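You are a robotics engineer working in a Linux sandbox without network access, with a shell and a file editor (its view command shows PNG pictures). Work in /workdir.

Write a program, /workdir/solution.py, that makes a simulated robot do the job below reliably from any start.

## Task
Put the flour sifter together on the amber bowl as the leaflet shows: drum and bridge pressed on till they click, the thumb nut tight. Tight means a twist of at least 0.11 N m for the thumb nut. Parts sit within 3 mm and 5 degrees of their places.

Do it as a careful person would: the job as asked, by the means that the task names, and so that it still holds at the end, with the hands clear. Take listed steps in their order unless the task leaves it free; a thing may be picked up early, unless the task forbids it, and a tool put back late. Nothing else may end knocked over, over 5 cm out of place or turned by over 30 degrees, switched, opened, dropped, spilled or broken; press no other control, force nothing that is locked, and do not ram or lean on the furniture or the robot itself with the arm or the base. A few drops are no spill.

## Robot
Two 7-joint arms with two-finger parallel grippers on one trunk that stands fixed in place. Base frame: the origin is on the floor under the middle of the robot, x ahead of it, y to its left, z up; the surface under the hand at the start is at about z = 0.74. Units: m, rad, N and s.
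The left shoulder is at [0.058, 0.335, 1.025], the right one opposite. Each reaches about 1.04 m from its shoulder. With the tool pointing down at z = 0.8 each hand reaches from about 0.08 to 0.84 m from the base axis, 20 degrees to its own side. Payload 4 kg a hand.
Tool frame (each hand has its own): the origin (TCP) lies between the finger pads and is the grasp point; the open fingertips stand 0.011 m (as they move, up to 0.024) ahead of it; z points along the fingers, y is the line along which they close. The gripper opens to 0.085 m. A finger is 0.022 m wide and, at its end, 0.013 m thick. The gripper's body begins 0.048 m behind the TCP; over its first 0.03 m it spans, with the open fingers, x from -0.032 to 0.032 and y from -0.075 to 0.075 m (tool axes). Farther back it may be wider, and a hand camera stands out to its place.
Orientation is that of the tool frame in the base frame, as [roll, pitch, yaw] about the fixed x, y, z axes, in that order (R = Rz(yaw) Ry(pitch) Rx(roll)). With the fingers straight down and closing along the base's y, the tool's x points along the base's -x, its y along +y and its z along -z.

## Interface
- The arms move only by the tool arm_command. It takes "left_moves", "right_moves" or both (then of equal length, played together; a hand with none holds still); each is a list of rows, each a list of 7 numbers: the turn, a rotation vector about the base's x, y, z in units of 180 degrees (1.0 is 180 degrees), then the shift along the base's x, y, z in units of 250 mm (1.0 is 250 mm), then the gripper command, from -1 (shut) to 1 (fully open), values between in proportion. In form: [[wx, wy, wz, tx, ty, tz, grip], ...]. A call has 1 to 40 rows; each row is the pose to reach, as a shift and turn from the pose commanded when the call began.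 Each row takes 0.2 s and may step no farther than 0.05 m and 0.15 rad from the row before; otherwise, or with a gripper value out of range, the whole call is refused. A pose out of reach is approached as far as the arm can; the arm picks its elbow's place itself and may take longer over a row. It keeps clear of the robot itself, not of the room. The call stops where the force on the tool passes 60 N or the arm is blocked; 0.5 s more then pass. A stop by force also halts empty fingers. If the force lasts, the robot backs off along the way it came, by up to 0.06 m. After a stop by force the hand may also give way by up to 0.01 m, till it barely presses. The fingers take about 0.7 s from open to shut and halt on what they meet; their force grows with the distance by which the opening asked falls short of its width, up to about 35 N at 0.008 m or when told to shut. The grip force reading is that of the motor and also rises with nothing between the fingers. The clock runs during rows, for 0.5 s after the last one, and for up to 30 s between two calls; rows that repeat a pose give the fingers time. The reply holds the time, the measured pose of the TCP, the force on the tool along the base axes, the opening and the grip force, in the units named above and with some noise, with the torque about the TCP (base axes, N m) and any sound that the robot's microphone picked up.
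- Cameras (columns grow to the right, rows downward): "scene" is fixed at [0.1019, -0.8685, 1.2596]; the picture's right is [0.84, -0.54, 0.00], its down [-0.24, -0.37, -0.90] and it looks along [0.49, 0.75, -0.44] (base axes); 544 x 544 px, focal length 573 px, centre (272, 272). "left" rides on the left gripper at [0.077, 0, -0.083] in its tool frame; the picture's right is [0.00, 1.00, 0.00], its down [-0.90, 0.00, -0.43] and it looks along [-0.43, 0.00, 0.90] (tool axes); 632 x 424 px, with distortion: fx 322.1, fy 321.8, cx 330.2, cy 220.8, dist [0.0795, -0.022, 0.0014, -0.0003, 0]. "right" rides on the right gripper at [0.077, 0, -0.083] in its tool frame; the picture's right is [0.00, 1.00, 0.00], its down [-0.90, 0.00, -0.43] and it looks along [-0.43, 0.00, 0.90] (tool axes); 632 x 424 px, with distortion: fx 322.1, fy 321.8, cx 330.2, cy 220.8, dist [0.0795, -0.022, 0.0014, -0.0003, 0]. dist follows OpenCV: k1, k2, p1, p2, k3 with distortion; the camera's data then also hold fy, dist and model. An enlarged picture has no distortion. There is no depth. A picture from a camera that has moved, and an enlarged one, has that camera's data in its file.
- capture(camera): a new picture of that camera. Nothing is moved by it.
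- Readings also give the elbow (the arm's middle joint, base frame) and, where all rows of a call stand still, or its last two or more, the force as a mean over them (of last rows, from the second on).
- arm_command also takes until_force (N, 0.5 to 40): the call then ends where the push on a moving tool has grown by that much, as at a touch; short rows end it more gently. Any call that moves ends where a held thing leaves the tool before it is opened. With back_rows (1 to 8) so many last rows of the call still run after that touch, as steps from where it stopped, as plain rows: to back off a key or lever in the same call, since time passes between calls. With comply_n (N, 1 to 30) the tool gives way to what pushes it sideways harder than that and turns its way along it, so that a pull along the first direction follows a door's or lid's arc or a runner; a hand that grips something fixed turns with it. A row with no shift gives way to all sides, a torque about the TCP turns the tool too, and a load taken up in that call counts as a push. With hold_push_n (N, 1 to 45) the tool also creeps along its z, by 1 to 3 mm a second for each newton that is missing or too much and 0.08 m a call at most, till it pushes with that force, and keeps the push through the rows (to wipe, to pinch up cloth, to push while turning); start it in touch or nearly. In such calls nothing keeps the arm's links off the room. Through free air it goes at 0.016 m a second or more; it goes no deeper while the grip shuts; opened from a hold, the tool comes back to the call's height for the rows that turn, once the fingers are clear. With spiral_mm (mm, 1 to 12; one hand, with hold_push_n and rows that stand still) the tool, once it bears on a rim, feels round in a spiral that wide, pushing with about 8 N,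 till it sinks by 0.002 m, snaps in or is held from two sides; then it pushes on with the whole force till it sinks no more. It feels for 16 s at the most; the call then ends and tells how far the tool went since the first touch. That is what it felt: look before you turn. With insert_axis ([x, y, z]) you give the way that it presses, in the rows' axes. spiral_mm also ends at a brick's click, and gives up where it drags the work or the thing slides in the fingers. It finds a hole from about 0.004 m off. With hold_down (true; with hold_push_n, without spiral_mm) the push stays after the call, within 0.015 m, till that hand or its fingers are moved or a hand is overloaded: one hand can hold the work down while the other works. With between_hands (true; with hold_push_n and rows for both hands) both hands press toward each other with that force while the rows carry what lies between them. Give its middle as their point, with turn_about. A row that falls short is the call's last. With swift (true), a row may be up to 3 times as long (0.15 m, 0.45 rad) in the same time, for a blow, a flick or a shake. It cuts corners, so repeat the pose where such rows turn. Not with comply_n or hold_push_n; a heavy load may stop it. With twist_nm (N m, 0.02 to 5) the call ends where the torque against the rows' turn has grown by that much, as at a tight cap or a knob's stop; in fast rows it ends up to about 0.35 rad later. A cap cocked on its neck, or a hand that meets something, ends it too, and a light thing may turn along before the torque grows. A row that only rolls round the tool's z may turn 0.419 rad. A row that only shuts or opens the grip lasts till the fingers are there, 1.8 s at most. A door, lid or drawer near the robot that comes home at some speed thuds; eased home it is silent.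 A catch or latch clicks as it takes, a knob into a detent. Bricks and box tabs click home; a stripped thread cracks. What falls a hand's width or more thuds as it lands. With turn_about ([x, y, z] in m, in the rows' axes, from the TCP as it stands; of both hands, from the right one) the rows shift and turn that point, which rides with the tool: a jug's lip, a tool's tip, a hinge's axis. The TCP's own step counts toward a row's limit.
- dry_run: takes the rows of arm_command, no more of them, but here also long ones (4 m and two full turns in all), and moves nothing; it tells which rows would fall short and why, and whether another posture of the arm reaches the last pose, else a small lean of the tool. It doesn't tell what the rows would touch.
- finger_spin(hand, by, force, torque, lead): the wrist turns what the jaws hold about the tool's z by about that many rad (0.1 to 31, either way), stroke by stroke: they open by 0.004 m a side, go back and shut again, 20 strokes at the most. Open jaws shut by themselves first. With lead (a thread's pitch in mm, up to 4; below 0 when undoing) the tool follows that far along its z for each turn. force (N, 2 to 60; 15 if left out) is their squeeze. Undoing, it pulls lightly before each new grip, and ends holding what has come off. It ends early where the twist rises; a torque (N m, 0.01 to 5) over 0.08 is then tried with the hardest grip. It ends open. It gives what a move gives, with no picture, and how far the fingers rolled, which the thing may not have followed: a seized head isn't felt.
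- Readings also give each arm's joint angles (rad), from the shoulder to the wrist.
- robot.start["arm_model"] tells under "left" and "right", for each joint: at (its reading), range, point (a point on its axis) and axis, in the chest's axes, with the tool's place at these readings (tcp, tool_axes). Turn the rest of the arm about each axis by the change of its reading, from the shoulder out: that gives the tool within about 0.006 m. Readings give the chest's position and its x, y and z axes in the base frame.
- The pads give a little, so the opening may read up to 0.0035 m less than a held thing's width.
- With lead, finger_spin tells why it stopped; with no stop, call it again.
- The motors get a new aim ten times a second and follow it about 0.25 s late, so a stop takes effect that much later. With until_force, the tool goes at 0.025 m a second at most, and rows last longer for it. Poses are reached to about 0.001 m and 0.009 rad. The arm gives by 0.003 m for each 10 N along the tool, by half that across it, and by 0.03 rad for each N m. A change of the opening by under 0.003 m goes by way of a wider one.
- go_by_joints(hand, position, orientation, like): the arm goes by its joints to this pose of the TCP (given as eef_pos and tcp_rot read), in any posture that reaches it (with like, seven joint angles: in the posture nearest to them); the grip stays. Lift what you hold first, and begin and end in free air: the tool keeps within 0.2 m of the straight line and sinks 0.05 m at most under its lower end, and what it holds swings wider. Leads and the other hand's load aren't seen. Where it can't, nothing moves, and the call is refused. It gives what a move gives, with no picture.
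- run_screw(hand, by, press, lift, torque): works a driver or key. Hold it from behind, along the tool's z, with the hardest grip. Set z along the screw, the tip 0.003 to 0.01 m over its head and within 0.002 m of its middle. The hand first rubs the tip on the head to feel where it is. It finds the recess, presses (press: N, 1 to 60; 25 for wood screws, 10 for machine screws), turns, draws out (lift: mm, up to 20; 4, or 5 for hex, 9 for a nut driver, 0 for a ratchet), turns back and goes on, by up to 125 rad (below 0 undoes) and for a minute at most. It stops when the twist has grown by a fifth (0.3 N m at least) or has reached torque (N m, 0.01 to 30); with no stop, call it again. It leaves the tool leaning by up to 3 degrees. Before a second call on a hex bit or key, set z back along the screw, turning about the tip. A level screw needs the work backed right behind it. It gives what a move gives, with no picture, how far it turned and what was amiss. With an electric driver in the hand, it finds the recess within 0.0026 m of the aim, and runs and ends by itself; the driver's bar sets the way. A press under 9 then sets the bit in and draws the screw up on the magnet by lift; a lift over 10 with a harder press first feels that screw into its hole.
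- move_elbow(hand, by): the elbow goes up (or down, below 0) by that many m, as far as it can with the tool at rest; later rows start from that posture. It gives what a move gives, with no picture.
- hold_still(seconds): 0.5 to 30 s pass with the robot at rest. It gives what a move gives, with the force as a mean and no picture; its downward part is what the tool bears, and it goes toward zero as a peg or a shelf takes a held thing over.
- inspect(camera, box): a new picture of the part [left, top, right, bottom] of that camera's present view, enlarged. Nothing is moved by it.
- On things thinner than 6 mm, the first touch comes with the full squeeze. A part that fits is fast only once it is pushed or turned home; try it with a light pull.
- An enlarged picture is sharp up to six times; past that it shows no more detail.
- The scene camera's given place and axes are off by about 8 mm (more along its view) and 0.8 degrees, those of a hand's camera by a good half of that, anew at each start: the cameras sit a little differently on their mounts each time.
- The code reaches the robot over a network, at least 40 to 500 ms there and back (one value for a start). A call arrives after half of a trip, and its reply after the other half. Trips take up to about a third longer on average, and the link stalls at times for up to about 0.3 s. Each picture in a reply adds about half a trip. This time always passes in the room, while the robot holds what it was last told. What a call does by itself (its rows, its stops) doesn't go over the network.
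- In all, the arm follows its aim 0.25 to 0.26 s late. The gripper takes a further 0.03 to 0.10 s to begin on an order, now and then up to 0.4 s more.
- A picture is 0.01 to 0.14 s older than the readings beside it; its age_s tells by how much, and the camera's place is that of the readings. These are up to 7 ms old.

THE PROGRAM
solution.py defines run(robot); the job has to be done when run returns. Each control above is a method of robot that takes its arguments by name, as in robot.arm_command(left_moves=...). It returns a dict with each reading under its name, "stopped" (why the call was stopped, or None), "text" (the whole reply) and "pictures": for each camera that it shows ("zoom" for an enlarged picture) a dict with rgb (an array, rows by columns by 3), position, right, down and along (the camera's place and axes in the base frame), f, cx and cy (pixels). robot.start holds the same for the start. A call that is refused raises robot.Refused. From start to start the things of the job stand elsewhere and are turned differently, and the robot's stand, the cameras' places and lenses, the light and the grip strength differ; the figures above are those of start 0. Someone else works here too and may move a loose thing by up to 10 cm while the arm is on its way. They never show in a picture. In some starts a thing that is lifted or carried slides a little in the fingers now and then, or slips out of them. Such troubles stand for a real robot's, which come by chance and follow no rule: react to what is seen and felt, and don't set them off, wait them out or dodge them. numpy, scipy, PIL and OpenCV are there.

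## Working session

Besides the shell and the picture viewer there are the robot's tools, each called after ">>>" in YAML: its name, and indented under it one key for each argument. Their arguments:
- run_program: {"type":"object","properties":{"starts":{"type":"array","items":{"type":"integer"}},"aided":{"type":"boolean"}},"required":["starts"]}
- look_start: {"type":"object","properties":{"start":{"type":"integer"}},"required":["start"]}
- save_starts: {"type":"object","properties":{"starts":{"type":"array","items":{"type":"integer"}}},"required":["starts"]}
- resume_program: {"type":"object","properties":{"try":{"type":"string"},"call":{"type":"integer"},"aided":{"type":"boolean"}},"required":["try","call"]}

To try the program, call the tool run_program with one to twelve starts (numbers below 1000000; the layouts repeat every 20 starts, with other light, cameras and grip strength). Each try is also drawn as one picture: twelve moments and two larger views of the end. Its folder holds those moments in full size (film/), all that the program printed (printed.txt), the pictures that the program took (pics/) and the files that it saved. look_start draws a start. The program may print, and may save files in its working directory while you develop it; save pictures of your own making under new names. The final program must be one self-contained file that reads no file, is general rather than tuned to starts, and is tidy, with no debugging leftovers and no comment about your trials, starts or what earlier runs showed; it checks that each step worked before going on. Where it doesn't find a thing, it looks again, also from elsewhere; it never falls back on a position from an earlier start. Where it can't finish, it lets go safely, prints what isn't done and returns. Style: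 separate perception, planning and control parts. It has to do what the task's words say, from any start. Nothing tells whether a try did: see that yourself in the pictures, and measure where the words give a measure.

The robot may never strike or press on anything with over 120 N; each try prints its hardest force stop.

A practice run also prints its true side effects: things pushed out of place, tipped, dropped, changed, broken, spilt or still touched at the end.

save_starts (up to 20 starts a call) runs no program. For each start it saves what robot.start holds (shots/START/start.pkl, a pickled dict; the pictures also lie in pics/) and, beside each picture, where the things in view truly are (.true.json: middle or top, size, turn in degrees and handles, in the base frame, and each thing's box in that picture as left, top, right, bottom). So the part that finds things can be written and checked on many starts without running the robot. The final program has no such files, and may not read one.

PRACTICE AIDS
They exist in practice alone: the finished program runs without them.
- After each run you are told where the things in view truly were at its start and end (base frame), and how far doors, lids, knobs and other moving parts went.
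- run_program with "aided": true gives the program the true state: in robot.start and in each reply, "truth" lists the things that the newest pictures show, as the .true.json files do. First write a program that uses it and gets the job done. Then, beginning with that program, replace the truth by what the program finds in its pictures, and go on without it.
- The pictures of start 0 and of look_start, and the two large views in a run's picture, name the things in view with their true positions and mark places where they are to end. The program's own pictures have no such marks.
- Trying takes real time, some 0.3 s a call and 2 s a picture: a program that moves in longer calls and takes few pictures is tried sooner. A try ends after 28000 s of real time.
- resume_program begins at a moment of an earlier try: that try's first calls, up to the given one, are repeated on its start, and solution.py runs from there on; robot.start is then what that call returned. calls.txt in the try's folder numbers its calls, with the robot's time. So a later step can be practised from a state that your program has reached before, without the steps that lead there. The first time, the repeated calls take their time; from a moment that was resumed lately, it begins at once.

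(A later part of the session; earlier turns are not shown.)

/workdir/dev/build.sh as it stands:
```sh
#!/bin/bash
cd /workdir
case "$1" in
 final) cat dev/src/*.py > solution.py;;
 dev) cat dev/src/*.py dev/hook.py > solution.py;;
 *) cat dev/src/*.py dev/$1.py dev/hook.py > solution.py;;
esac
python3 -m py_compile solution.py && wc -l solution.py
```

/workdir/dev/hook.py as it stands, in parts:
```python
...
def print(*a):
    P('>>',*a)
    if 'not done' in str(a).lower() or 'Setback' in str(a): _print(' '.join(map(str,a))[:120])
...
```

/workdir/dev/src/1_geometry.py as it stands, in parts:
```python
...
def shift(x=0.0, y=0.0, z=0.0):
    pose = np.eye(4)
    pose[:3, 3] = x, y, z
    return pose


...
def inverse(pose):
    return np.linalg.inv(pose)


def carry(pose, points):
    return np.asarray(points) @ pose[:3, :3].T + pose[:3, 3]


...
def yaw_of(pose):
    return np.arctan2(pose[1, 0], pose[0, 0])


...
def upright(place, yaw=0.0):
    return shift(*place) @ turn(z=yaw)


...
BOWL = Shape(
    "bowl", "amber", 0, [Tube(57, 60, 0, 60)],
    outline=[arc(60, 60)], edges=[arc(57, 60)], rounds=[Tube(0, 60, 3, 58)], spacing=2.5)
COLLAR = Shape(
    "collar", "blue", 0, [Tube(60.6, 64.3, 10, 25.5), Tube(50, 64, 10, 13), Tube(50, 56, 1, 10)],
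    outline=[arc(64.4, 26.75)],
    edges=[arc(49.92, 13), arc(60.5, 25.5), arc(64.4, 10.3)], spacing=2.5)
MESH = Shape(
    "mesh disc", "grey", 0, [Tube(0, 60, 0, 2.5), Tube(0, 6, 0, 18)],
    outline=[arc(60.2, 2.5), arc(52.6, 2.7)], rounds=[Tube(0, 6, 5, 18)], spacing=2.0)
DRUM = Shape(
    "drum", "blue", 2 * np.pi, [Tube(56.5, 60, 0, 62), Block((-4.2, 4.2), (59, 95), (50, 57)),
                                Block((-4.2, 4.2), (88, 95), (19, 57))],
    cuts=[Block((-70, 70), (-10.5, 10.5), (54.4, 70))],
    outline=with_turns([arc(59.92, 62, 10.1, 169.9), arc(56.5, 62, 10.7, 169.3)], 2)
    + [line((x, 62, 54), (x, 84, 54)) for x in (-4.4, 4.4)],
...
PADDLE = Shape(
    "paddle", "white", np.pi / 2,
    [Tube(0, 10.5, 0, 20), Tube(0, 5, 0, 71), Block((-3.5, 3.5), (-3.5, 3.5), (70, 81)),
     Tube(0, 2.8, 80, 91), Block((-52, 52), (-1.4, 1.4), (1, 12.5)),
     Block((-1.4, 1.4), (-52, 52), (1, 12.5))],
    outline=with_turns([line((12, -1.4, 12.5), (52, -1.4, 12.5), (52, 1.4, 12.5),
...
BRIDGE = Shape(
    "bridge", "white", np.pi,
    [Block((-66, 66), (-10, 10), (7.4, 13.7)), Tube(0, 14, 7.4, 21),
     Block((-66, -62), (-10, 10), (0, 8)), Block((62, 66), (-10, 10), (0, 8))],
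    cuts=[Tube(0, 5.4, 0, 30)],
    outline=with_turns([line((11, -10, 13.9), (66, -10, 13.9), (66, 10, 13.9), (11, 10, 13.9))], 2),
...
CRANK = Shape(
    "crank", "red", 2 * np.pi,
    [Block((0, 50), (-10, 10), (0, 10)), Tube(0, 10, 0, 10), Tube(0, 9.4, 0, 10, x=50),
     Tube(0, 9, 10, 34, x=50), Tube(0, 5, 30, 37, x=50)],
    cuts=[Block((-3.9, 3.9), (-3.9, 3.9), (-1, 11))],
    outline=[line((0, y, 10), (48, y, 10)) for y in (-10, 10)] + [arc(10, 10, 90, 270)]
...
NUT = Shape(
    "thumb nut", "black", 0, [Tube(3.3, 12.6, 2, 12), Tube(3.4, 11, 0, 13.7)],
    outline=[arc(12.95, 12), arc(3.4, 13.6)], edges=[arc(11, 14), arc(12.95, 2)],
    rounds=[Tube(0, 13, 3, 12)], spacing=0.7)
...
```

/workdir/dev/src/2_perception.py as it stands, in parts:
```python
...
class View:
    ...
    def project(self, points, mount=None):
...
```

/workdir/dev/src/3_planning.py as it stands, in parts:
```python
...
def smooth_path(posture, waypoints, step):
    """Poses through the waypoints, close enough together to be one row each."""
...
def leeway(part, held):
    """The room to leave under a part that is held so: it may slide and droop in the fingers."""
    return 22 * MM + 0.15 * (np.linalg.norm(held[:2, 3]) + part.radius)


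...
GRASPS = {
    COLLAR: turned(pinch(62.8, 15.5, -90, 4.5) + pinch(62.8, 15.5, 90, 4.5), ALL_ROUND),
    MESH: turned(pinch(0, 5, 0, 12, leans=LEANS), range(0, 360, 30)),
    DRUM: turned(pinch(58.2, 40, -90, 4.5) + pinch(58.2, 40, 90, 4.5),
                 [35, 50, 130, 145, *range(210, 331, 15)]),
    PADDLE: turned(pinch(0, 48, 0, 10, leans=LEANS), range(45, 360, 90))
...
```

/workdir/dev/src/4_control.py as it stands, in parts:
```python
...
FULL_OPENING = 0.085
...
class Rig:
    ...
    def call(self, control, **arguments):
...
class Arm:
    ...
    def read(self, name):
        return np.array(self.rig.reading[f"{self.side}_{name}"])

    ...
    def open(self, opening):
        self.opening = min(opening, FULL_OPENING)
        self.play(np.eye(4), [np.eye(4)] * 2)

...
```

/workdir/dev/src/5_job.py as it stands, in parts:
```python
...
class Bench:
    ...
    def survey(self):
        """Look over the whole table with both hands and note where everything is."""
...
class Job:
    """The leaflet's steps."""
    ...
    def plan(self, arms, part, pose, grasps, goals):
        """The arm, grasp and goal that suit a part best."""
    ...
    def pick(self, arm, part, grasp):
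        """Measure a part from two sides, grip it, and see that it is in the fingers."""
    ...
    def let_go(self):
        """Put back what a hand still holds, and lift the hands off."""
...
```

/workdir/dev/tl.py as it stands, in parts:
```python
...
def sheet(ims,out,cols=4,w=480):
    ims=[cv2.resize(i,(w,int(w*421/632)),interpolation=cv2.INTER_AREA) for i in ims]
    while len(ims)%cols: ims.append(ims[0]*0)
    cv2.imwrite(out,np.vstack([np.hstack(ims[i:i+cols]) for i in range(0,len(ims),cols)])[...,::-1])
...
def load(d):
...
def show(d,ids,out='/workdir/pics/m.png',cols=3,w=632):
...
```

>>> run_program:
  starts: [308,315,316,317,318,319,320,321,322,323,324,325]
  aided: true

```text
start 308: the program ran to its end; ended at 704 s after 318 calls; force stops 0; side effects: none; picture: runs/030_start308/film.png
truly, at the start (base frame, m): amber bowl middle [0.388, 0.149, 0.77], turned 76.0 degrees; sifter collar middle [0.38, 0.377, 0.757], turned -89.0 degrees; mesh disc middle [0.547, 0.405, 0.754], turned 6.0 degrees; sifter paddle middle [0.565, 0.029, 0.786], turned -172.0 degrees; sifter crank middle [0.526, -0.298, 0.762], turned 162.0 degrees; sifter drum middle [0.319, -0.192, 0.775], turned 82.0 degrees; sifter bridge middle [0.367, 0.537, 0.757], turned 86.0 degrees; thumb nut middle [0.386, -0.297, 0.751], turned -30.0 degrees; mesh tray middle [0.457, 0.418, 0.746], turned -89.0 degrees; drum tray middle [0.442, -0.201, 0.746], turned -90.0 degrees; sifter leaflet middle [0.742, 0.11, 0.873], turned -90.0 degrees
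truly, at the end (base frame, m): amber bowl middle [0.389, 0.149, 0.77], turned 76.0 degrees; sifter collar middle [0.39, 0.148, 0.803], turned -86.0 degrees; mesh disc middle [0.391, 0.148, 0.813], turned 15.0 degrees; sifter paddle middle [0.39, 0.148, 0.853], turned 175.0 degrees; sifter crank middle [0.387, 0.122, 0.894], turned -95.0 degrees; sifter drum middle [0.39, 0.167, 0.837], turned -1.0 degrees; sifter bridge middle [0.39, 0.148, 0.865], turned 179.0 degrees; thumb nut middle [0.39, 0.147, 0.895], turned -35.0 degrees; mesh tray middle [0.457, 0.418, 0.746], turned -89.0 degrees; drum tray middle [0.442, -0.201, 0.746], turned -90.0 degrees

start 315: the program ran to its end; ended at 701 s after 314 calls; force stops 0; side effects: none; picture: runs/030_start315/film.png
truly, at the start (base frame, m): amber bowl middle [0.515, 0.143, 0.77], turned 62.0 degrees; sifter collar middle [0.331, 0.347, 0.757], turned 122.0 degrees; mesh disc middle [0.532, 0.314, 0.754], turned 84.0 degrees; sifter paddle middle [0.551, -0.254, 0.79], turned -163.0 degrees; sifter crank middle [0.436, -0.408, 0.758], turned 5.0 degrees; sifter drum middle [0.373, -0.197, 0.775], turned -179.0 degrees; sifter bridge middle [0.485, 0.512, 0.756], turned -27.0 degrees; thumb nut middle [0.533, 0.023, 0.747], turned 19.0 degrees; drum tray middle [0.451, -0.221, 0.746], turned -89.0 degrees; sifter leaflet middle [0.742, 0.06, 0.873], turned -90.0 degrees; mesh tray middle [0.442, 0.391, 0.746], turned -90.0 degrees
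truly, at the end (base frame, m): amber bowl middle [0.515, 0.143, 0.77], turned 62.0 degrees; sifter collar middle [0.516, 0.143, 0.803], turned 124.0 degrees; mesh disc middle [0.517, 0.143, 0.813], turned 85.0 degrees; sifter paddle middle [0.516, 0.143, 0.853], turned 179.0 degrees; sifter crank middle [0.516, 0.116, 0.894], turned -91.0 degrees; sifter drum middle [0.516, 0.162, 0.837], turned 1.0 degrees; sifter bridge middle [0.516, 0.143, 0.865], turned 1.0 degrees; thumb nut middle [0.516, 0.142, 0.895], turned 18.0 degrees; mesh tray middle [0.442, 0.391, 0.746], turned -90.0 degrees; drum tray middle [0.451, -0.221, 0.746], turned -89.0 degrees

start 316: the program ran to its end; ended at 747 s after 302 calls; force stops 0; side effects: none; picture: runs/030_start316/film.png
truly, at the start (base frame, m): amber bowl middle [0.637, 0.034, 0.77], turned 37.0 degrees; sifter collar middle [0.505, 0.29, 0.757], turned -59.0 degrees; mesh disc middle [0.697, 0.335, 0.754], turned -179.0 degrees; sifter paddle middle [0.723, -0.283, 0.79], turned -72.0 degrees; sifter crank middle [0.652, -0.386, 0.762], turned -23.0 degrees; sifter drum middle [0.529, -0.251, 0.775], turned -89.0 degrees; sifter bridge middle [0.584, 0.488, 0.755], turned -131.0 degrees; thumb nut middle [0.69, -0.174, 0.751], turned -110.0 degrees; mesh tray middle [0.61, 0.315, 0.746], turned -90.0 degrees; drum tray middle [0.607, -0.296, 0.746], turned -90.0 degrees
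truly, at the end (base frame, m): amber bowl middle [0.638, 0.034, 0.77], turned 36.0 degrees; sifter collar middle [0.639, 0.034, 0.803], turned -63.0 degrees; mesh disc middle [0.64, 0.035, 0.813], turned -179.0 degrees; sifter paddle middle [0.639, 0.034, 0.853], turned -93.0 degrees; sifter crank middle [0.637, 0.008, 0.894], turned -94.0 degrees; sifter drum middle [0.641, 0.053, 0.837], turned -4.0 degrees; sifter bridge middle [0.639, 0.034, 0.865], turned 177.0 degrees; thumb nut middle [0.639, 0.033, 0.895], turned -107.0 degrees; mesh tray middle [0.61, 0.315, 0.746], turned -90.0 degrees; drum tray middle [0.607, -0.296, 0.746], turned -90.0 degrees

start 317: the program ran to its end; ended at 804 s after 307 calls; force stops 0; side effects: none; picture: runs/030_start317/film.png
truly, at the start (base frame, m): amber bowl middle [0.369, -0.079, 0.77], turned 120.0 degrees; sifter collar middle [0.369, 0.138, 0.757], turned -10.0 degrees; mesh disc middle [0.536, -0.05, 0.75], turned 79.0 degrees; sifter paddle middle [0.535, -0.323, 0.79], turned -42.0 degrees; sifter crank middle [0.522, -0.443, 0.762], turned -21.0 degrees; sifter drum middle [0.358, -0.35, 0.775], turned 78.0 degrees; sifter bridge middle [0.522, 0.35, 0.757], turned 62.0 degrees; thumb nut middle [0.403, -0.466, 0.751], turned 59.0 degrees; drum tray middle [0.453, -0.378, 0.746], turned -87.0 degrees; mesh tray middle [0.456, 0.214, 0.746], turned -88.0 degrees; sifter leaflet middle [0.742, -0.09, 0.873], turned -90.0 degrees
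truly, at the end (base frame, m): amber bowl middle [0.368, -0.078, 0.77], turned 119.0 degrees; sifter collar middle [0.367, -0.077, 0.803], turned -9.0 degrees; mesh disc middle [0.367, -0.078, 0.813], turned 81.0 degrees; sifter paddle middle [0.368, -0.077, 0.853], turned -2.0 degrees; sifter crank middle [0.369, -0.051, 0.894], turned 87.0 degrees; sifter drum middle [0.368, -0.096, 0.837], turned -178.0 degrees; sifter bridge middle [0.367, -0.077, 0.865], turned 2.0 degrees; thumb nut middle [0.368, -0.077, 0.895], turned 59.0 degrees; drum tray middle [0.453, -0.378, 0.746], turned -87.0 degrees; mesh tray middle [0.456, 0.214, 0.746], turned -88.0 degrees

start 318: the program ran to its end; ended at 670 s after 304 calls; force stops 0; side effects: none; picture: runs/030_start318/film.png
truly, at the start (base frame, m): amber bowl middle [0.524, 0.037, 0.77], turned -70.0 degrees; sifter collar middle [0.417, 0.243, 0.757], turned -89.0 degrees; mesh disc middle [0.573, 0.245, 0.754], turned -89.0 degrees; sifter paddle middle [0.616, -0.195, 0.79], turned 89.0 degrees; sifter crank middle [0.63, -0.342, 0.762], turned -161.0 degrees; sifter drum middle [0.425, -0.214, 0.775], turned 180.0 degrees; sifter bridge middle [0.512, 0.401, 0.757], turned 67.0 degrees; thumb nut middle [0.463, -0.346, 0.751], turned -154.0 degrees; mesh tray middle [0.495, 0.284, 0.746], turned -89.0 degrees; drum tray middle [0.503, -0.241, 0.746], turned -90.0 degrees; sifter leaflet middle [0.792, 0.063, 0.873], turned -88.0 degrees
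truly, at the end (base frame, m): amber bowl middle [0.525, 0.038, 0.77], turned -71.0 degrees; sifter collar middle [0.526, 0.037, 0.803], turned -90.0 degrees; mesh disc middle [0.526, 0.038, 0.813], turned -92.0 degrees; sifter paddle middle [0.526, 0.037, 0.853], turned 87.0 degrees; sifter crank middle [0.524, 0.01, 0.894], turned -92.0 degrees; sifter drum middle [0.526, 0.056, 0.837], turned 0.0 degrees; sifter bridge middle [0.526, 0.037, 0.865], turned 0.0 degrees; thumb nut middle [0.525, 0.036, 0.895], turned -154.0 degrees; mesh tray middle [0.495, 0.284, 0.746], turned -89.0 degrees; drum tray middle [0.503, -0.241, 0.746], turned -90.0 degrees

start 319: the program ran to its end; ended at 708 s after 305 calls; force stops 0; side effects: none; picture: runs/030_start319/film.png
truly, at the start (base frame, m): amber bowl middle [0.455, -0.108, 0.77], turned 89.0 degrees; sifter collar middle [0.443, 0.194, 0.757], turned 30.0 degrees; mesh disc middle [0.631, 0.194, 0.754], turned -88.0 degrees; sifter paddle middle [0.631, -0.372, 0.79], turned -18.0 degrees; sifter crank middle [0.702, -0.185, 0.758], turned 79.0 degrees; sifter drum middle [0.466, -0.409, 0.775], turned -20.0 degrees; sifter bridge middle [0.62, 0.309, 0.755], turned 161.0 degrees; thumb nut middle [0.548, -0.597, 0.747], turned 30.0 degrees; mesh tray middle [0.551, 0.232, 0.746], turned -88.0 degrees; drum tray middle [0.56, -0.395, 0.746], turned -90.0 degrees; sifter leaflet middle [0.842, -0.09, 0.873], turned -90.0 degrees
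truly, at the end (base frame, m): amber bowl middle [0.454, -0.108, 0.77], turned 89.0 degrees; sifter collar middle [0.453, -0.108, 0.803], turned 31.0 degrees; mesh disc middle [0.454, -0.109, 0.813], turned -85.0 degrees; sifter paddle middle [0.454, -0.108, 0.853], turned -1.0 degrees; sifter crank middle [0.455, -0.081, 0.894], turned 89.0 degrees; sifter drum middle [0.454, -0.127, 0.837], turned -179.0 degrees; sifter bridge middle [0.453, -0.108, 0.865], turned -179.0 degrees; thumb nut middle [0.454, -0.107, 0.895], turned 33.0 degrees; drum tray middle [0.56, -0.395, 0.746], turned -90.0 degrees

start 320: the program ran to its end; ended at 720 s after 305 calls; force stops 0; side effects: none; picture: runs/030_start320/film.png
truly, at the start (base frame, m): amber bowl middle [0.548, -0.069, 0.77], turned -65.0 degrees; sifter collar middle [0.407, 0.228, 0.757], turned -94.0 degrees; mesh disc middle [0.572, 0.183, 0.754], turned -91.0 degrees; sifter paddle middle [0.588, -0.373, 0.79], turned 3.0 degrees; sifter crank middle [0.617, -0.516, 0.762], turned 179.0 degrees; sifter drum middle [0.441, -0.406, 0.775], turned -170.0 degrees; sifter bridge middle [0.542, 0.385, 0.755], turned 43.0 degrees; thumb nut middle [0.474, -0.235, 0.747], turned 153.0 degrees; mesh tray middle [0.494, 0.224, 0.746], turned -91.0 degrees; drum tray middle [0.51, -0.395, 0.746], turned -90.0 degrees; sifter leaflet middle [0.792, -0.09, 0.873], turned -90.0 degrees
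truly, at the end (base frame, m): amber bowl middle [0.548, -0.069, 0.77], turned -65.0 degrees; sifter collar middle [0.546, -0.069, 0.803], turned -93.0 degrees; mesh disc middle [0.546, -0.07, 0.813], turned -91.0 degrees; sifter paddle middle [0.547, -0.069, 0.853], turned -3.0 degrees; sifter crank middle [0.548, -0.042, 0.894], turned 87.0 degrees; sifter drum middle [0.546, -0.088, 0.837], turned 180.0 degrees; sifter bridge middle [0.546, -0.069, 0.865], turned 0.0 degrees; thumb nut middle [0.547, -0.068, 0.895], turned 150.0 degrees; drum tray middle [0.51, -0.395, 0.746], turned -90.0 degrees; mesh tray middle [0.494, 0.224, 0.746], turned -91.0 degrees

start 321: the program ran to its end; ended at 738 s after 315 calls; force stops 0; side effects: none; picture: runs/030_start321/film.png
truly, at the start (base frame, m): amber bowl middle [0.511, 0.041, 0.77], turned 173.0 degrees; sifter collar middle [0.355, 0.295, 0.757], turned -179.0 degrees; mesh disc middle [0.54, 0.247, 0.754], turned 30.0 degrees; sifter paddle middle [0.545, -0.245, 0.79], turned -45.0 degrees; sifter crank middle [0.352, -0.079, 0.758], turned -21.0 degrees; sifter drum middle [0.382, -0.269, 0.775], turned -180.0 degrees; sifter bridge middle [0.575, 0.373, 0.756], turned -178.0 degrees; thumb nut middle [0.449, -0.4, 0.751], turned -89.0 degrees; mesh tray middle [0.46, 0.315, 0.746], turned -90.0 degrees; drum tray middle [0.46, -0.295, 0.746], turned -90.0 degrees; sifter leaflet middle [0.742, 0.01, 0.873], turned -90.0 degrees
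truly, at the end (base frame, m): amber bowl middle [0.511, 0.041, 0.77], turned 173.0 degrees; sifter collar middle [0.512, 0.041, 0.803], turned 180.0 degrees; mesh disc middle [0.513, 0.042, 0.813], turned 32.0 degrees; sifter paddle middle [0.512, 0.041, 0.853], turned -1.0 degrees; sifter crank middle [0.511, 0.014, 0.894], turned -91.0 degrees; sifter drum middle [0.512, 0.06, 0.837], turned 0.0 degrees; sifter bridge middle [0.512, 0.041, 0.865], turned 179.0 degrees; thumb nut middle [0.512, 0.04, 0.895], turned -85.0 degrees; mesh tray middle [0.46, 0.315, 0.746], turned -90.0 degrees; drum tray middle [0.46, -0.295, 0.746], turned -90.0 degrees

start 322: the program ran to its end; ended at 861 s after 355 calls; force stops 0; side effects: none; picture: runs/030_start322/film.png
truly, at the start (base frame, m): amber bowl middle [0.429, -0.078, 0.77], turned 112.0 degrees; sifter collar middle [0.376, 0.181, 0.757], turned -89.0 degrees; mesh disc middle [0.54, 0.2, 0.754], turned 17.0 degrees; sifter paddle middle [0.527, -0.312, 0.79], turned 57.0 degrees; sifter crank middle [0.4, -0.345, 0.762], turned 140.0 degrees; sifter drum middle [0.337, -0.459, 0.775], turned 87.0 degrees; sifter bridge middle [0.536, 0.306, 0.755], turned -176.0 degrees; thumb nut middle [0.602, -0.507, 0.751], turned -96.0 degrees; mesh tray middle [0.454, 0.222, 0.746], turned -89.0 degrees; drum tray middle [0.46, -0.395, 0.746], turned -90.0 degrees; sifter leaflet middle [0.747, -0.04, 0.873], turned -89.0 degrees
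truly, at the end (base frame, m): amber bowl middle [0.43, -0.076, 0.77], turned 112.0 degrees; sifter collar middle [0.429, -0.076, 0.803], turned -91.0 degrees; mesh disc middle [0.428, -0.077, 0.813], turned 15.0 degrees; sifter paddle middle [0.429, -0.076, 0.853], turned 89.0 degrees; sifter crank middle [0.43, -0.049, 0.894], turned 88.0 degrees; sifter drum middle [0.428, -0.095, 0.837], turned 179.0 degrees; sifter bridge middle [0.429, -0.076, 0.865], turned 179.0 degrees; thumb nut middle [0.429, -0.075, 0.895], turned -110.0 degrees; drum tray middle [0.46, -0.395, 0.746], turned -90.0 degrees; mesh tray middle [0.454, 0.222, 0.746], turned -89.0 degrees
Setback: the drum is not where it was.

start 323: the program ran to its end; ended at 695 s after 311 calls; force stops 0; side effects: none; picture: runs/030_start323/film.png
truly, at the start (base frame, m): amber bowl middle [0.611, -0.111, 0.77], turned 34.0 degrees; sifter collar middle [0.472, 0.174, 0.757], turned -90.0 degrees; mesh disc middle [0.62, 0.207, 0.754], turned -176.0 degrees; sifter paddle middle [0.628, -0.392, 0.79], turned -173.0 degrees; sifter crank middle [0.627, -0.477, 0.762], turned 3.0 degrees; sifter drum middle [0.417, -0.34, 0.775], turned 76.0 degrees; sifter bridge middle [0.474, 0.32, 0.756], turned 44.0 degrees; thumb nut middle [0.452, -0.485, 0.751], turned 59.0 degrees; mesh tray middle [0.549, 0.214, 0.746], turned -90.0 degrees; drum tray middle [0.544, -0.401, 0.746], turned -87.0 degrees
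truly, at the end (base frame, m): amber bowl middle [0.609, -0.111, 0.77], turned 33.0 degrees; sifter collar middle [0.608, -0.111, 0.803], turned -91.0 degrees; mesh disc middle [0.609, -0.112, 0.813], turned -179.0 degrees; sifter paddle middle [0.609, -0.111, 0.853], turned 178.0 degrees; sifter crank middle [0.61, -0.084, 0.894], turned 88.0 degrees; sifter drum middle [0.608, -0.13, 0.837], turned 179.0 degrees; sifter bridge middle [0.608, -0.111, 0.865], turned -1.0 degrees; thumb nut middle [0.609, -0.11, 0.895], turned 58.0 degrees; drum tray middle [0.544, -0.401, 0.746], turned -87.0 degrees

start 324: the program ran to its end; ended at 696 s after 312 calls; force stops 0; side effects: none; picture: runs/030_start324/film.png
truly, at the start (base frame, m): amber bowl middle [0.41, 0.038, 0.77], turned -141.0 degrees; sifter collar middle [0.394, 0.272, 0.757], turned 9.0 degrees; mesh disc middle [0.572, 0.243, 0.754], turned 104.0 degrees; sifter paddle middle [0.572, -0.231, 0.79], turned -26.0 degrees; sifter crank middle [0.601, -0.452, 0.758], turned 149.0 degrees; sifter drum middle [0.415, -0.194, 0.775], turned -180.0 degrees; sifter bridge middle [0.437, 0.447, 0.757], turned 143.0 degrees; thumb nut middle [0.419, -0.302, 0.751], turned 17.0 degrees; drum tray middle [0.493, -0.219, 0.746], turned -90.0 degrees; mesh tray middle [0.494, 0.302, 0.746], turned -91.0 degrees; sifter leaflet middle [0.794, 0.009, 0.873], turned -90.0 degrees
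truly, at the end (base frame, m): amber bowl middle [0.41, 0.038, 0.77], turned -141.0 degrees; sifter collar middle [0.411, 0.039, 0.803], turned 12.0 degrees; mesh disc middle [0.412, 0.039, 0.813], turned 108.0 degrees; sifter paddle middle [0.411, 0.038, 0.853], turned -1.0 degrees; sifter crank middle [0.41, 0.012, 0.894], turned -91.0 degrees; sifter drum middle [0.41, 0.057, 0.837], turned 4.0 degrees; sifter bridge middle [0.411, 0.039, 0.865], turned -176.0 degrees; thumb nut middle [0.411, 0.038, 0.895], turned 16.0 degrees; mesh tray middle [0.494, 0.302, 0.746], turned -91.0 degrees; drum tray middle [0.493, -0.219, 0.746], turned -90.0 degrees

start 325: the program ran to its end; ended at 832 s after 422 calls; force stops 0; side effects: none; picture: runs/030_start325/film.png
truly, at the start (base frame, m): amber bowl middle [0.467, -0.011, 0.77], turned 177.0 degrees; sifter collar middle [0.346, 0.218, 0.757], turned -141.0 degrees; mesh disc middle [0.531, 0.228, 0.754], turned -87.0 degrees; sifter paddle middle [0.523, -0.302, 0.79], turned 22.0 degrees; sifter crank middle [0.339, -0.415, 0.762], turned 12.0 degrees; sifter drum middle [0.375, -0.306, 0.775], turned 179.0 degrees; sifter bridge middle [0.436, 0.406, 0.757], turned -22.0 degrees; thumb nut middle [0.298, -0.14, 0.747], turned -141.0 degrees; mesh tray middle [0.451, 0.264, 0.746], turned -87.0 degrees; sifter leaflet middle [0.744, -0.034, 0.873], turned -89.0 degrees; drum tray middle [0.452, -0.333, 0.746], turned -91.0 degrees
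truly, at the end (base frame, m): amber bowl middle [0.467, -0.011, 0.77], turned 177.0 degrees; sifter collar middle [0.467, -0.012, 0.803], turned -141.0 degrees; mesh disc middle [0.467, -0.012, 0.813], turned -87.0 degrees; sifter paddle middle [0.467, -0.012, 0.853], turned 0.0 degrees; sifter crank middle [0.466, 0.015, 0.894], turned 91.0 degrees; sifter drum middle [0.467, -0.031, 0.837], turned 180.0 degrees; sifter bridge middle [0.467, -0.012, 0.865], turned 0.0 degrees; thumb nut middle [0.277, -0.139, 0.753], turned -92.0 degrees; drum tray middle [0.452, -0.333, 0.746], turned -91.0 degrees; mesh tray middle [0.451, 0.264, 0.746], turned -87.0 degrees
Setback: the left arm was stopped on its way: stopped in row 7 (left hand): the held thing left the tool; the commanded 
Setback: the thumb nut is not to be seen.
Setback: the thumb nut is not to be seen.
Setback: the thumb nut is not where it was.
Setback: the thumb nut is not to be seen.
Setback: the thumb nut is not to be seen.
Not done: fitting the thumb nut
```

```bash
cd /workdir/dev; python3 sm.py '030*'
```

```text
308 |coll-l |mesh-l |drum-r* |padd-l |brid-l i1.8/-1.6/5.0*~ SHORT |cran-r i3.7/12.4/9.8 i1.3/3.3/3.1 |thum-r |thum-l r39! cr-pa 0 cr-dr -4 tilts [0, 0, 0, 1, 3, 0, 0, 1] [Done:]
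315 |coll-l |mesh-l |drum-r i1.1/2.7/0.9* |padd-r |brid-l i0.4/0.1/3.7* |cran-r |thum-r |thum-l r39! cr-pa 0 cr-dr -2  [Done:]
316 |coll-l i0.8/6.2/1.2 |mesh-l i0.3/2.4/1.8 |drum-r i0.4/14.5/1.5* |padd-r |brid-l s0.8/7.2/0.3 i0.3/-0.2/3.6* |cran-r |thum-r i0.1/-4.7/0.2 |thum-l r38! cr-pa -1 cr-dr 0  [Done:]
317 |coll-l |mesh-r |drum-r* |padd-r |brid-l i1.0/-1.7/4.0* |cran-r i3.1/-0.5/2.6 |thum-r |thum-r r38! cr-pa -1 cr-dr -5 tilts [0, 0, 0, 1, 3, 0, 0, 1] [Done:]
318~ |coll-l |mesh-l |drum-r* |padd-r |brid-l* |cran-r |thum-r |thum-l r39! cr-pa 1 cr-dr -2  [Done:]
319 |coll-l |mesh-l |drum-r* |padd-r |brid-l* |cran-r |thum-r s1.7/3.5/0.1 |thum-r r38! cr-pa 0 cr-dr -2  [Done:]
320 |coll-l |mesh-l |drum-r* |padd-r |brid-l i2.6/-0.1/0.6* |cran-r |thum-r s2.6/4.4/0.1 |thum-r r38! cr-pa 0 cr-dr -3  [Done:]
321 |coll-l |mesh-l |drum-r* |padd-r |brid-l* |cran-r |thum-r |thum-l r38! cr-pa 0 cr-dr -1  [Done:]
322 |coll-l |mesh-l i1.0/7.0/0.4 s0.8/5.6/0.3 i1.1/-0.2/5.9 |drum-r [the drum is not where it was.] |drum-r* |padd-r i0.3/6.0/0.4 |brid-l* |cran-r |thum-r |thum-r r38! cr-pa -1 cr-dr -1  [Done:]
323 |coll-l |mesh-l |drum-r* |padd-r |brid-l* |cran-r |thum-r |thum-r r38! cr-pa 0 cr-dr -1  [Done:]
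324 |coll-l |mesh-l i0.4/5.3/0.5 |drum-r* |padd-r |brid-l* |cran-r |thum-r i0.3/-2.6/0.3 |thum-l r38! cr-pa 0 cr-dr -5  [Done:]
325 |coll-l |mesh-l |drum-r* |padd-r |brid-l i0.4/-0.1/4.1* |cran-r i2.8/11.5/6.0 i2.1/4.4/2.5 |thum-l [the left arm was stopped on its way: stopped in row 7 (left hand): the held thing] [the thumb nut is not to be seen.] [the thumb nut is not to be seen.] |thum-r [the thumb nut is not where it was.] [the thumb nut is not to be seen.] [the thumb nut is not to be seen.] [Not done: fitting the thumb nut]
```

```bash
cd /workdir/runs; for d in 030_start308 030_start325; do awk '/>> grasp crank/{p=1} p' $d/out.txt | awk '/>> checked crank/{exit} {print}' | sed 's/ q\[.*\] *|/ |/; s/ q\[.*\] *$//' | cut -c1-150 | tail -n +12 | grep -v "^  c.* [0-9]  p" | head -14; done; grep "truth" 030_start325/out.txt | head -1 | grep -o "'thumb.*"; cd ../dev; python3 -c "
exec(open('tl.py').read())
V,L=load('/workdir/runs/030_start308')
ids=[i for i,l in enumerate(L) if l['shape']=='crank' and l['pivot'] is not None]
show('/workdir/runs/030_start308',ids[:4],'/workdir/pics/a.png',cols=4,w=480)
V,L=load('/workdir/runs/030_start325')
k=[l for l in L if l['shape']=='thumb nut' and len(l['views'])>7][-1]['views']
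ims=[]
for i in k:
    v=V[i]; c=v.project(np.array([.277,-.139,.753])).astype(int)
    if 0<c[0]<632 and 0<c[1]<424: im=cv2.copyMakeBorder(v.rgb,100,100,100,100,0); ims.append(im[c[1]+60:c[1]+140,c[0]+40:c[0]+160])
sheet(ims,'/workdir/pics/b.png',4,480)
cv2.imwrite('/workdir/pics/m.png',np.vstack([cv2.imread('/workdir/pics/a.png'),cv2.imread('/workdir/pics/b.png')]))"
```

```text
    fit#190 crank v[59] at[ 551.3 -305.5  759.7] yaw162.0 tilt0.2 d[ 1.4  0.5 -0.   0.1 -0.1  0.7] sup0.56 col0.46
    fit#191 crank v[59] at[ 546.3 -305.9  747.3] yaw160.9 tilt9.7 d[ -3.7   0.2 -12.4  -0.6   9.8  -0.2] sup1.00 col0.69
>> in hand [-3.67  0.05 12.38 -1.25 -9.71  0.17]
  c248 t397 arm_co r 29  p[387.9  93.8 976.7] f[-0.8, 0.3, -0.7] w17.3
    fit#192 crank v[60] at[387.  147.4 934.8] yaw-90.8 tilt0.5 d[ 0.  -0.1 -0.3 -0.2 -0.2  0.2] sup0.91 col0.66
    fit#193 crank v[60] at[387.3 146.9 931.7] yaw-91.1 tilt2.8 d[ 0.3 -0.6 -3.4 -3.  -0.8 -0.1] sup0.98 col0.81
>> in hand [-1.27  0.21  3.26 -0.07 -3.09  0.12]
    fit#194 bridge v[60] at[387.9 147.8 853.8] yaw179.1 tilt0.0 d[0.7 0.4 0.1 0.  0.  0.1] sup0.97 col0.73
  c251 t404 arm_co r 28 {'until_force': 3} p[389.7  93.  921.3] f[0.4, 0.3, 0.6] w17.3 | stopped in row 25 (right hand): the force on the tool changed
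>> seated [ 0.42  0.21  1.61 -0.07 -0.07  0.08]
    fit#195 crank v[61, 62] at[387.8 147.2 878.1] yaw-90.7 tilt8.3 d[-0.1 -0.6  1.   8.3  0.   0.4] sup0.99 col0.72
    fit#196 paddle v[61, 62] at[388.2 147.8 806.1] yaw-0.6 tilt0.8 d[ 0.4  0.6 -0.4  0.4 -0.6  0.5] sup0.89 col0.41
  c240 t491 arm_co r 15 {'until_force': 4} p[ 363.3 -409.7  782.1] f[0.6, -0.4, 0.1] w35.8
    fit#200 crank v[59] at[ 315.8 -420.4  759.6] yaw11.5 tilt0.1 d[ 0.8 -0.3 -0.  -0.1 -0.1 -0.4] sup0.43 col0.67
    fit#201 crank v[59] at[ 315.6 -417.4  748.2] yaw7.3 tilt3.8 d[  0.6   2.7 -11.5  -3.7  -0.8  -4.6] sup0.90 col0.71
>> in hand [-2.28  1.57 11.51  3.3   1.92  4.63]
  c244 t502 arm_co r 31  p[471.   37.2 984.8] f[-0.1, -0.3, 0.2] w18.3
    fit#202 crank v[60] at[468.4 -11.4 935. ] yaw89.8 tilt0.4 d[-0.3 -0.1 -0.2  0.1  0.1  0.1] sup0.77 col0.56
    fit#203 crank v[60] at[466.3 -11.1 931. ] yaw89.1 tilt2.7 d[-2.4  0.2 -4.2  1.1  2.2 -0.6] sup0.96 col0.56
>> in hand [-1.37  1.63  4.4  -1.19 -2.16  0.5 ]
    fit#204 bridge v[60] at[467.4 -12.2 854.1] yaw-179.9 tilt0.0 d[-0.1 -0.3  0.1  0.   0.   0.2] sup0.92 col0.88
  c252 t518 arm_co r 28 {'until_force': 3} p[468.7  38.5 928.1] f[-1.4, 0.7, 0.3] w18.3 | stopped in row 28 (right hand): the force on the tool change
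>> seated [-0.73  0.79 -1.86 -0.3   0.25 -0.12]
    fit#205 crank v[61, 62] at[466.8 -11.4 877.5] yaw90.6 tilt4.0 d[-0.5  0.8  0.1 -4.  -0.6  0.5] sup0.91 col0.75
    fit#206 paddle v[61, 62] at[467.2 -12.7 806.1] yaw0.5 tilt1.1 d[ 0.4 -1.3 -0.7 -1.1 -0.3  0.5] sup0.80 col0.47
'thumb ': ([0.277, -0.139, 0.753], 90)}
```

View /workdir/pics/m.png

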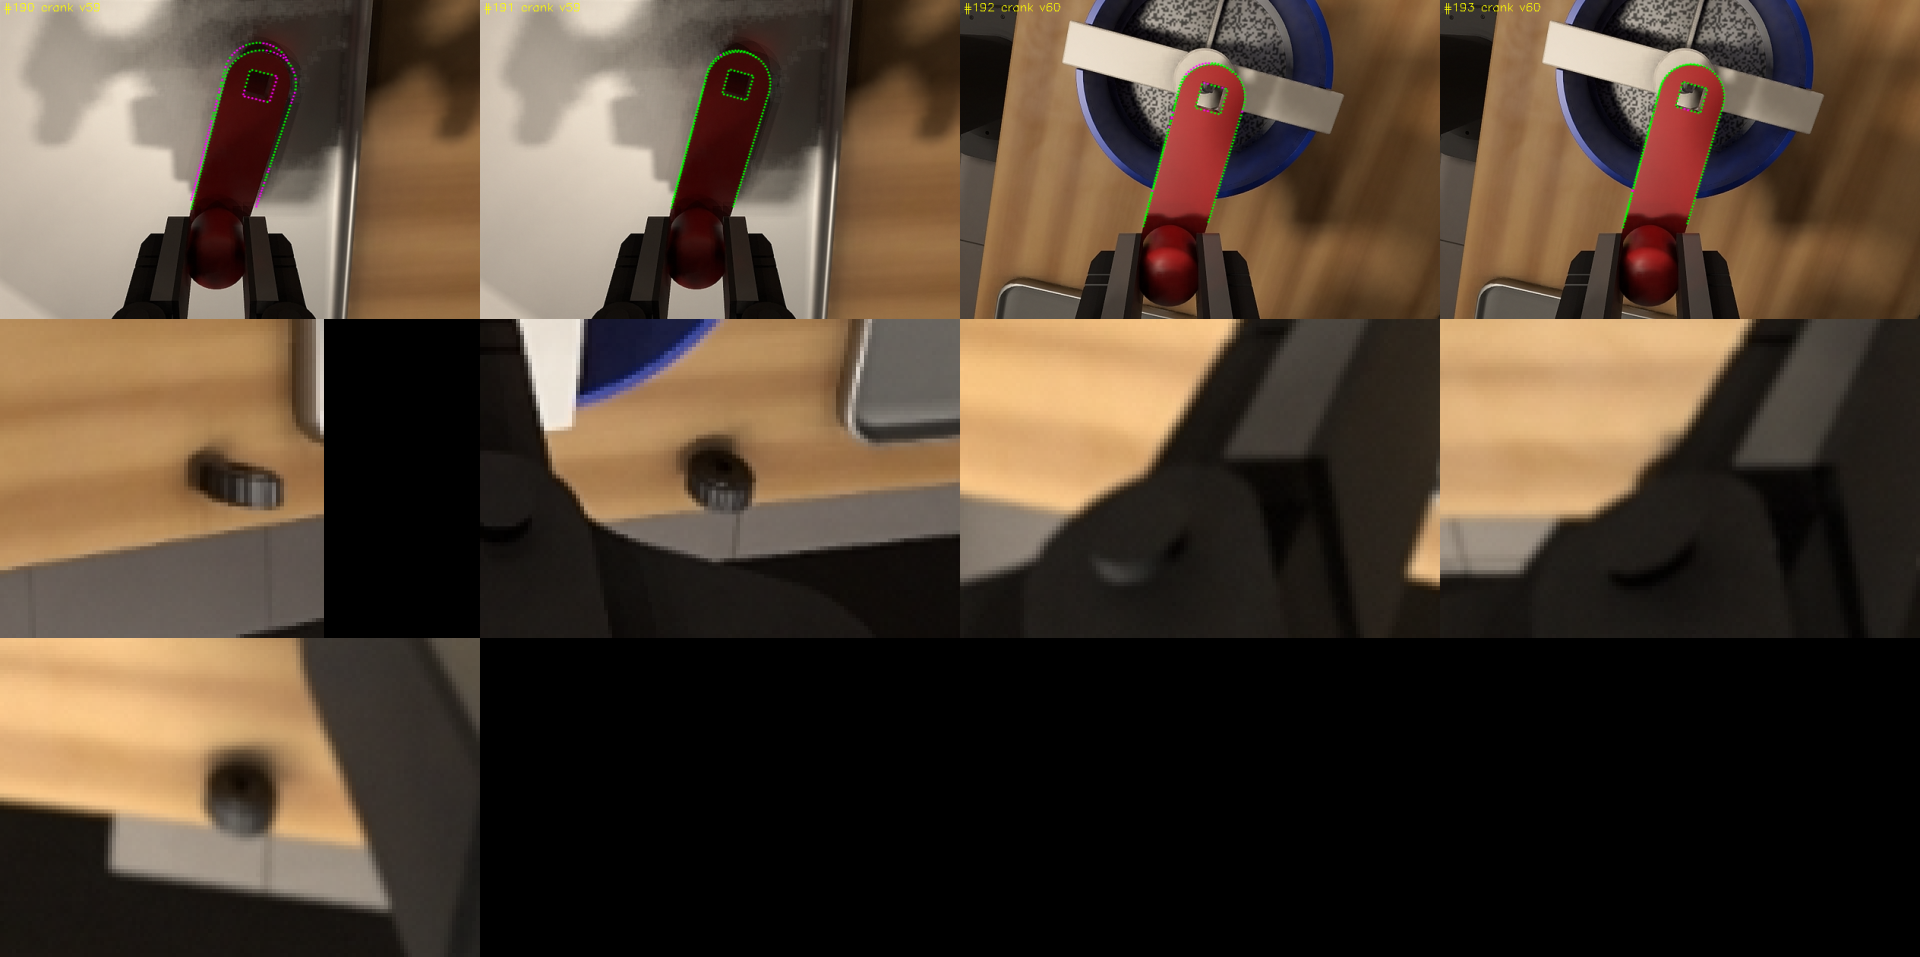

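```bash
cd /workdir/dev; cat > e13.py <<'EOF'

def run(robot):
    job = Job(robot); b = job.bench; b.survey()
    rng = np.random.default_rng(int(b.stack[BOWL][0, 3] * 1e5))
    tops = {COLLAR: .80, MESH: .817, DRUM: .821, PADDLE: .868, BRIDGE: .897, CRANK: .897, NUT: .914}
    for part in (NUT, CRANK, BRIDGE, PADDLE, MESH, COLLAR, DRUM):
        try:
            pose = b.loose[part]
            goal = upright((*b.stack[BOWL][:2, 3], tops[part]), yaw_of(pose))
            arm, grasp, goal = job.plan(b.arms, part, pose, GRASPS[part], [goal])
            job.pick(arm, part, grasp)
            end = shift(z=leeway(part, arm.load.pose)) @ goal @ inverse(arm.load.pose)
            up = shift(z=end[2, 3] - arm.pose[2, 3]) @ arm.pose
            poses = smooth_path(arm.posture, [up, end], 0.025)[:20]
            rows = arm.rows(poses[0], poses[1:])[arm.side + '_moves']
            k = int(rng.integers(3, 8)); rows = rows[:k + 4]
            for r in rows[k:]: r[6] = 2 * (arm.width + 0.004) / FULL_OPENING - 1
            job.rig.call('arm_command', **{arm.side + '_moves': rows})
            arm.load = None; arm.open(0.05); arm.open(0.05)
            r = job.rig.call('capture', camera='scene'); r = job.rig.call('capture', camera=arm.side)
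            t = [t for n, t in _truth.items() if n.split()[-1] == part.name.split()[-1]][0]
            print('DROP', part.name, k, 'tilt', t['tilt'], 'moved', round(1e3 * np.linalg.norm(np.array(t['centre'][:2]) - carry(pose, part.middle)[:2])), 'z', t['centre'][2], 'call', _state['n'])
        except Setback as e:
            print('skip', part.name, e); job.let_go()
    b.survey()
EOF
./build.sh e13
```

```text
1642 solution.py
```

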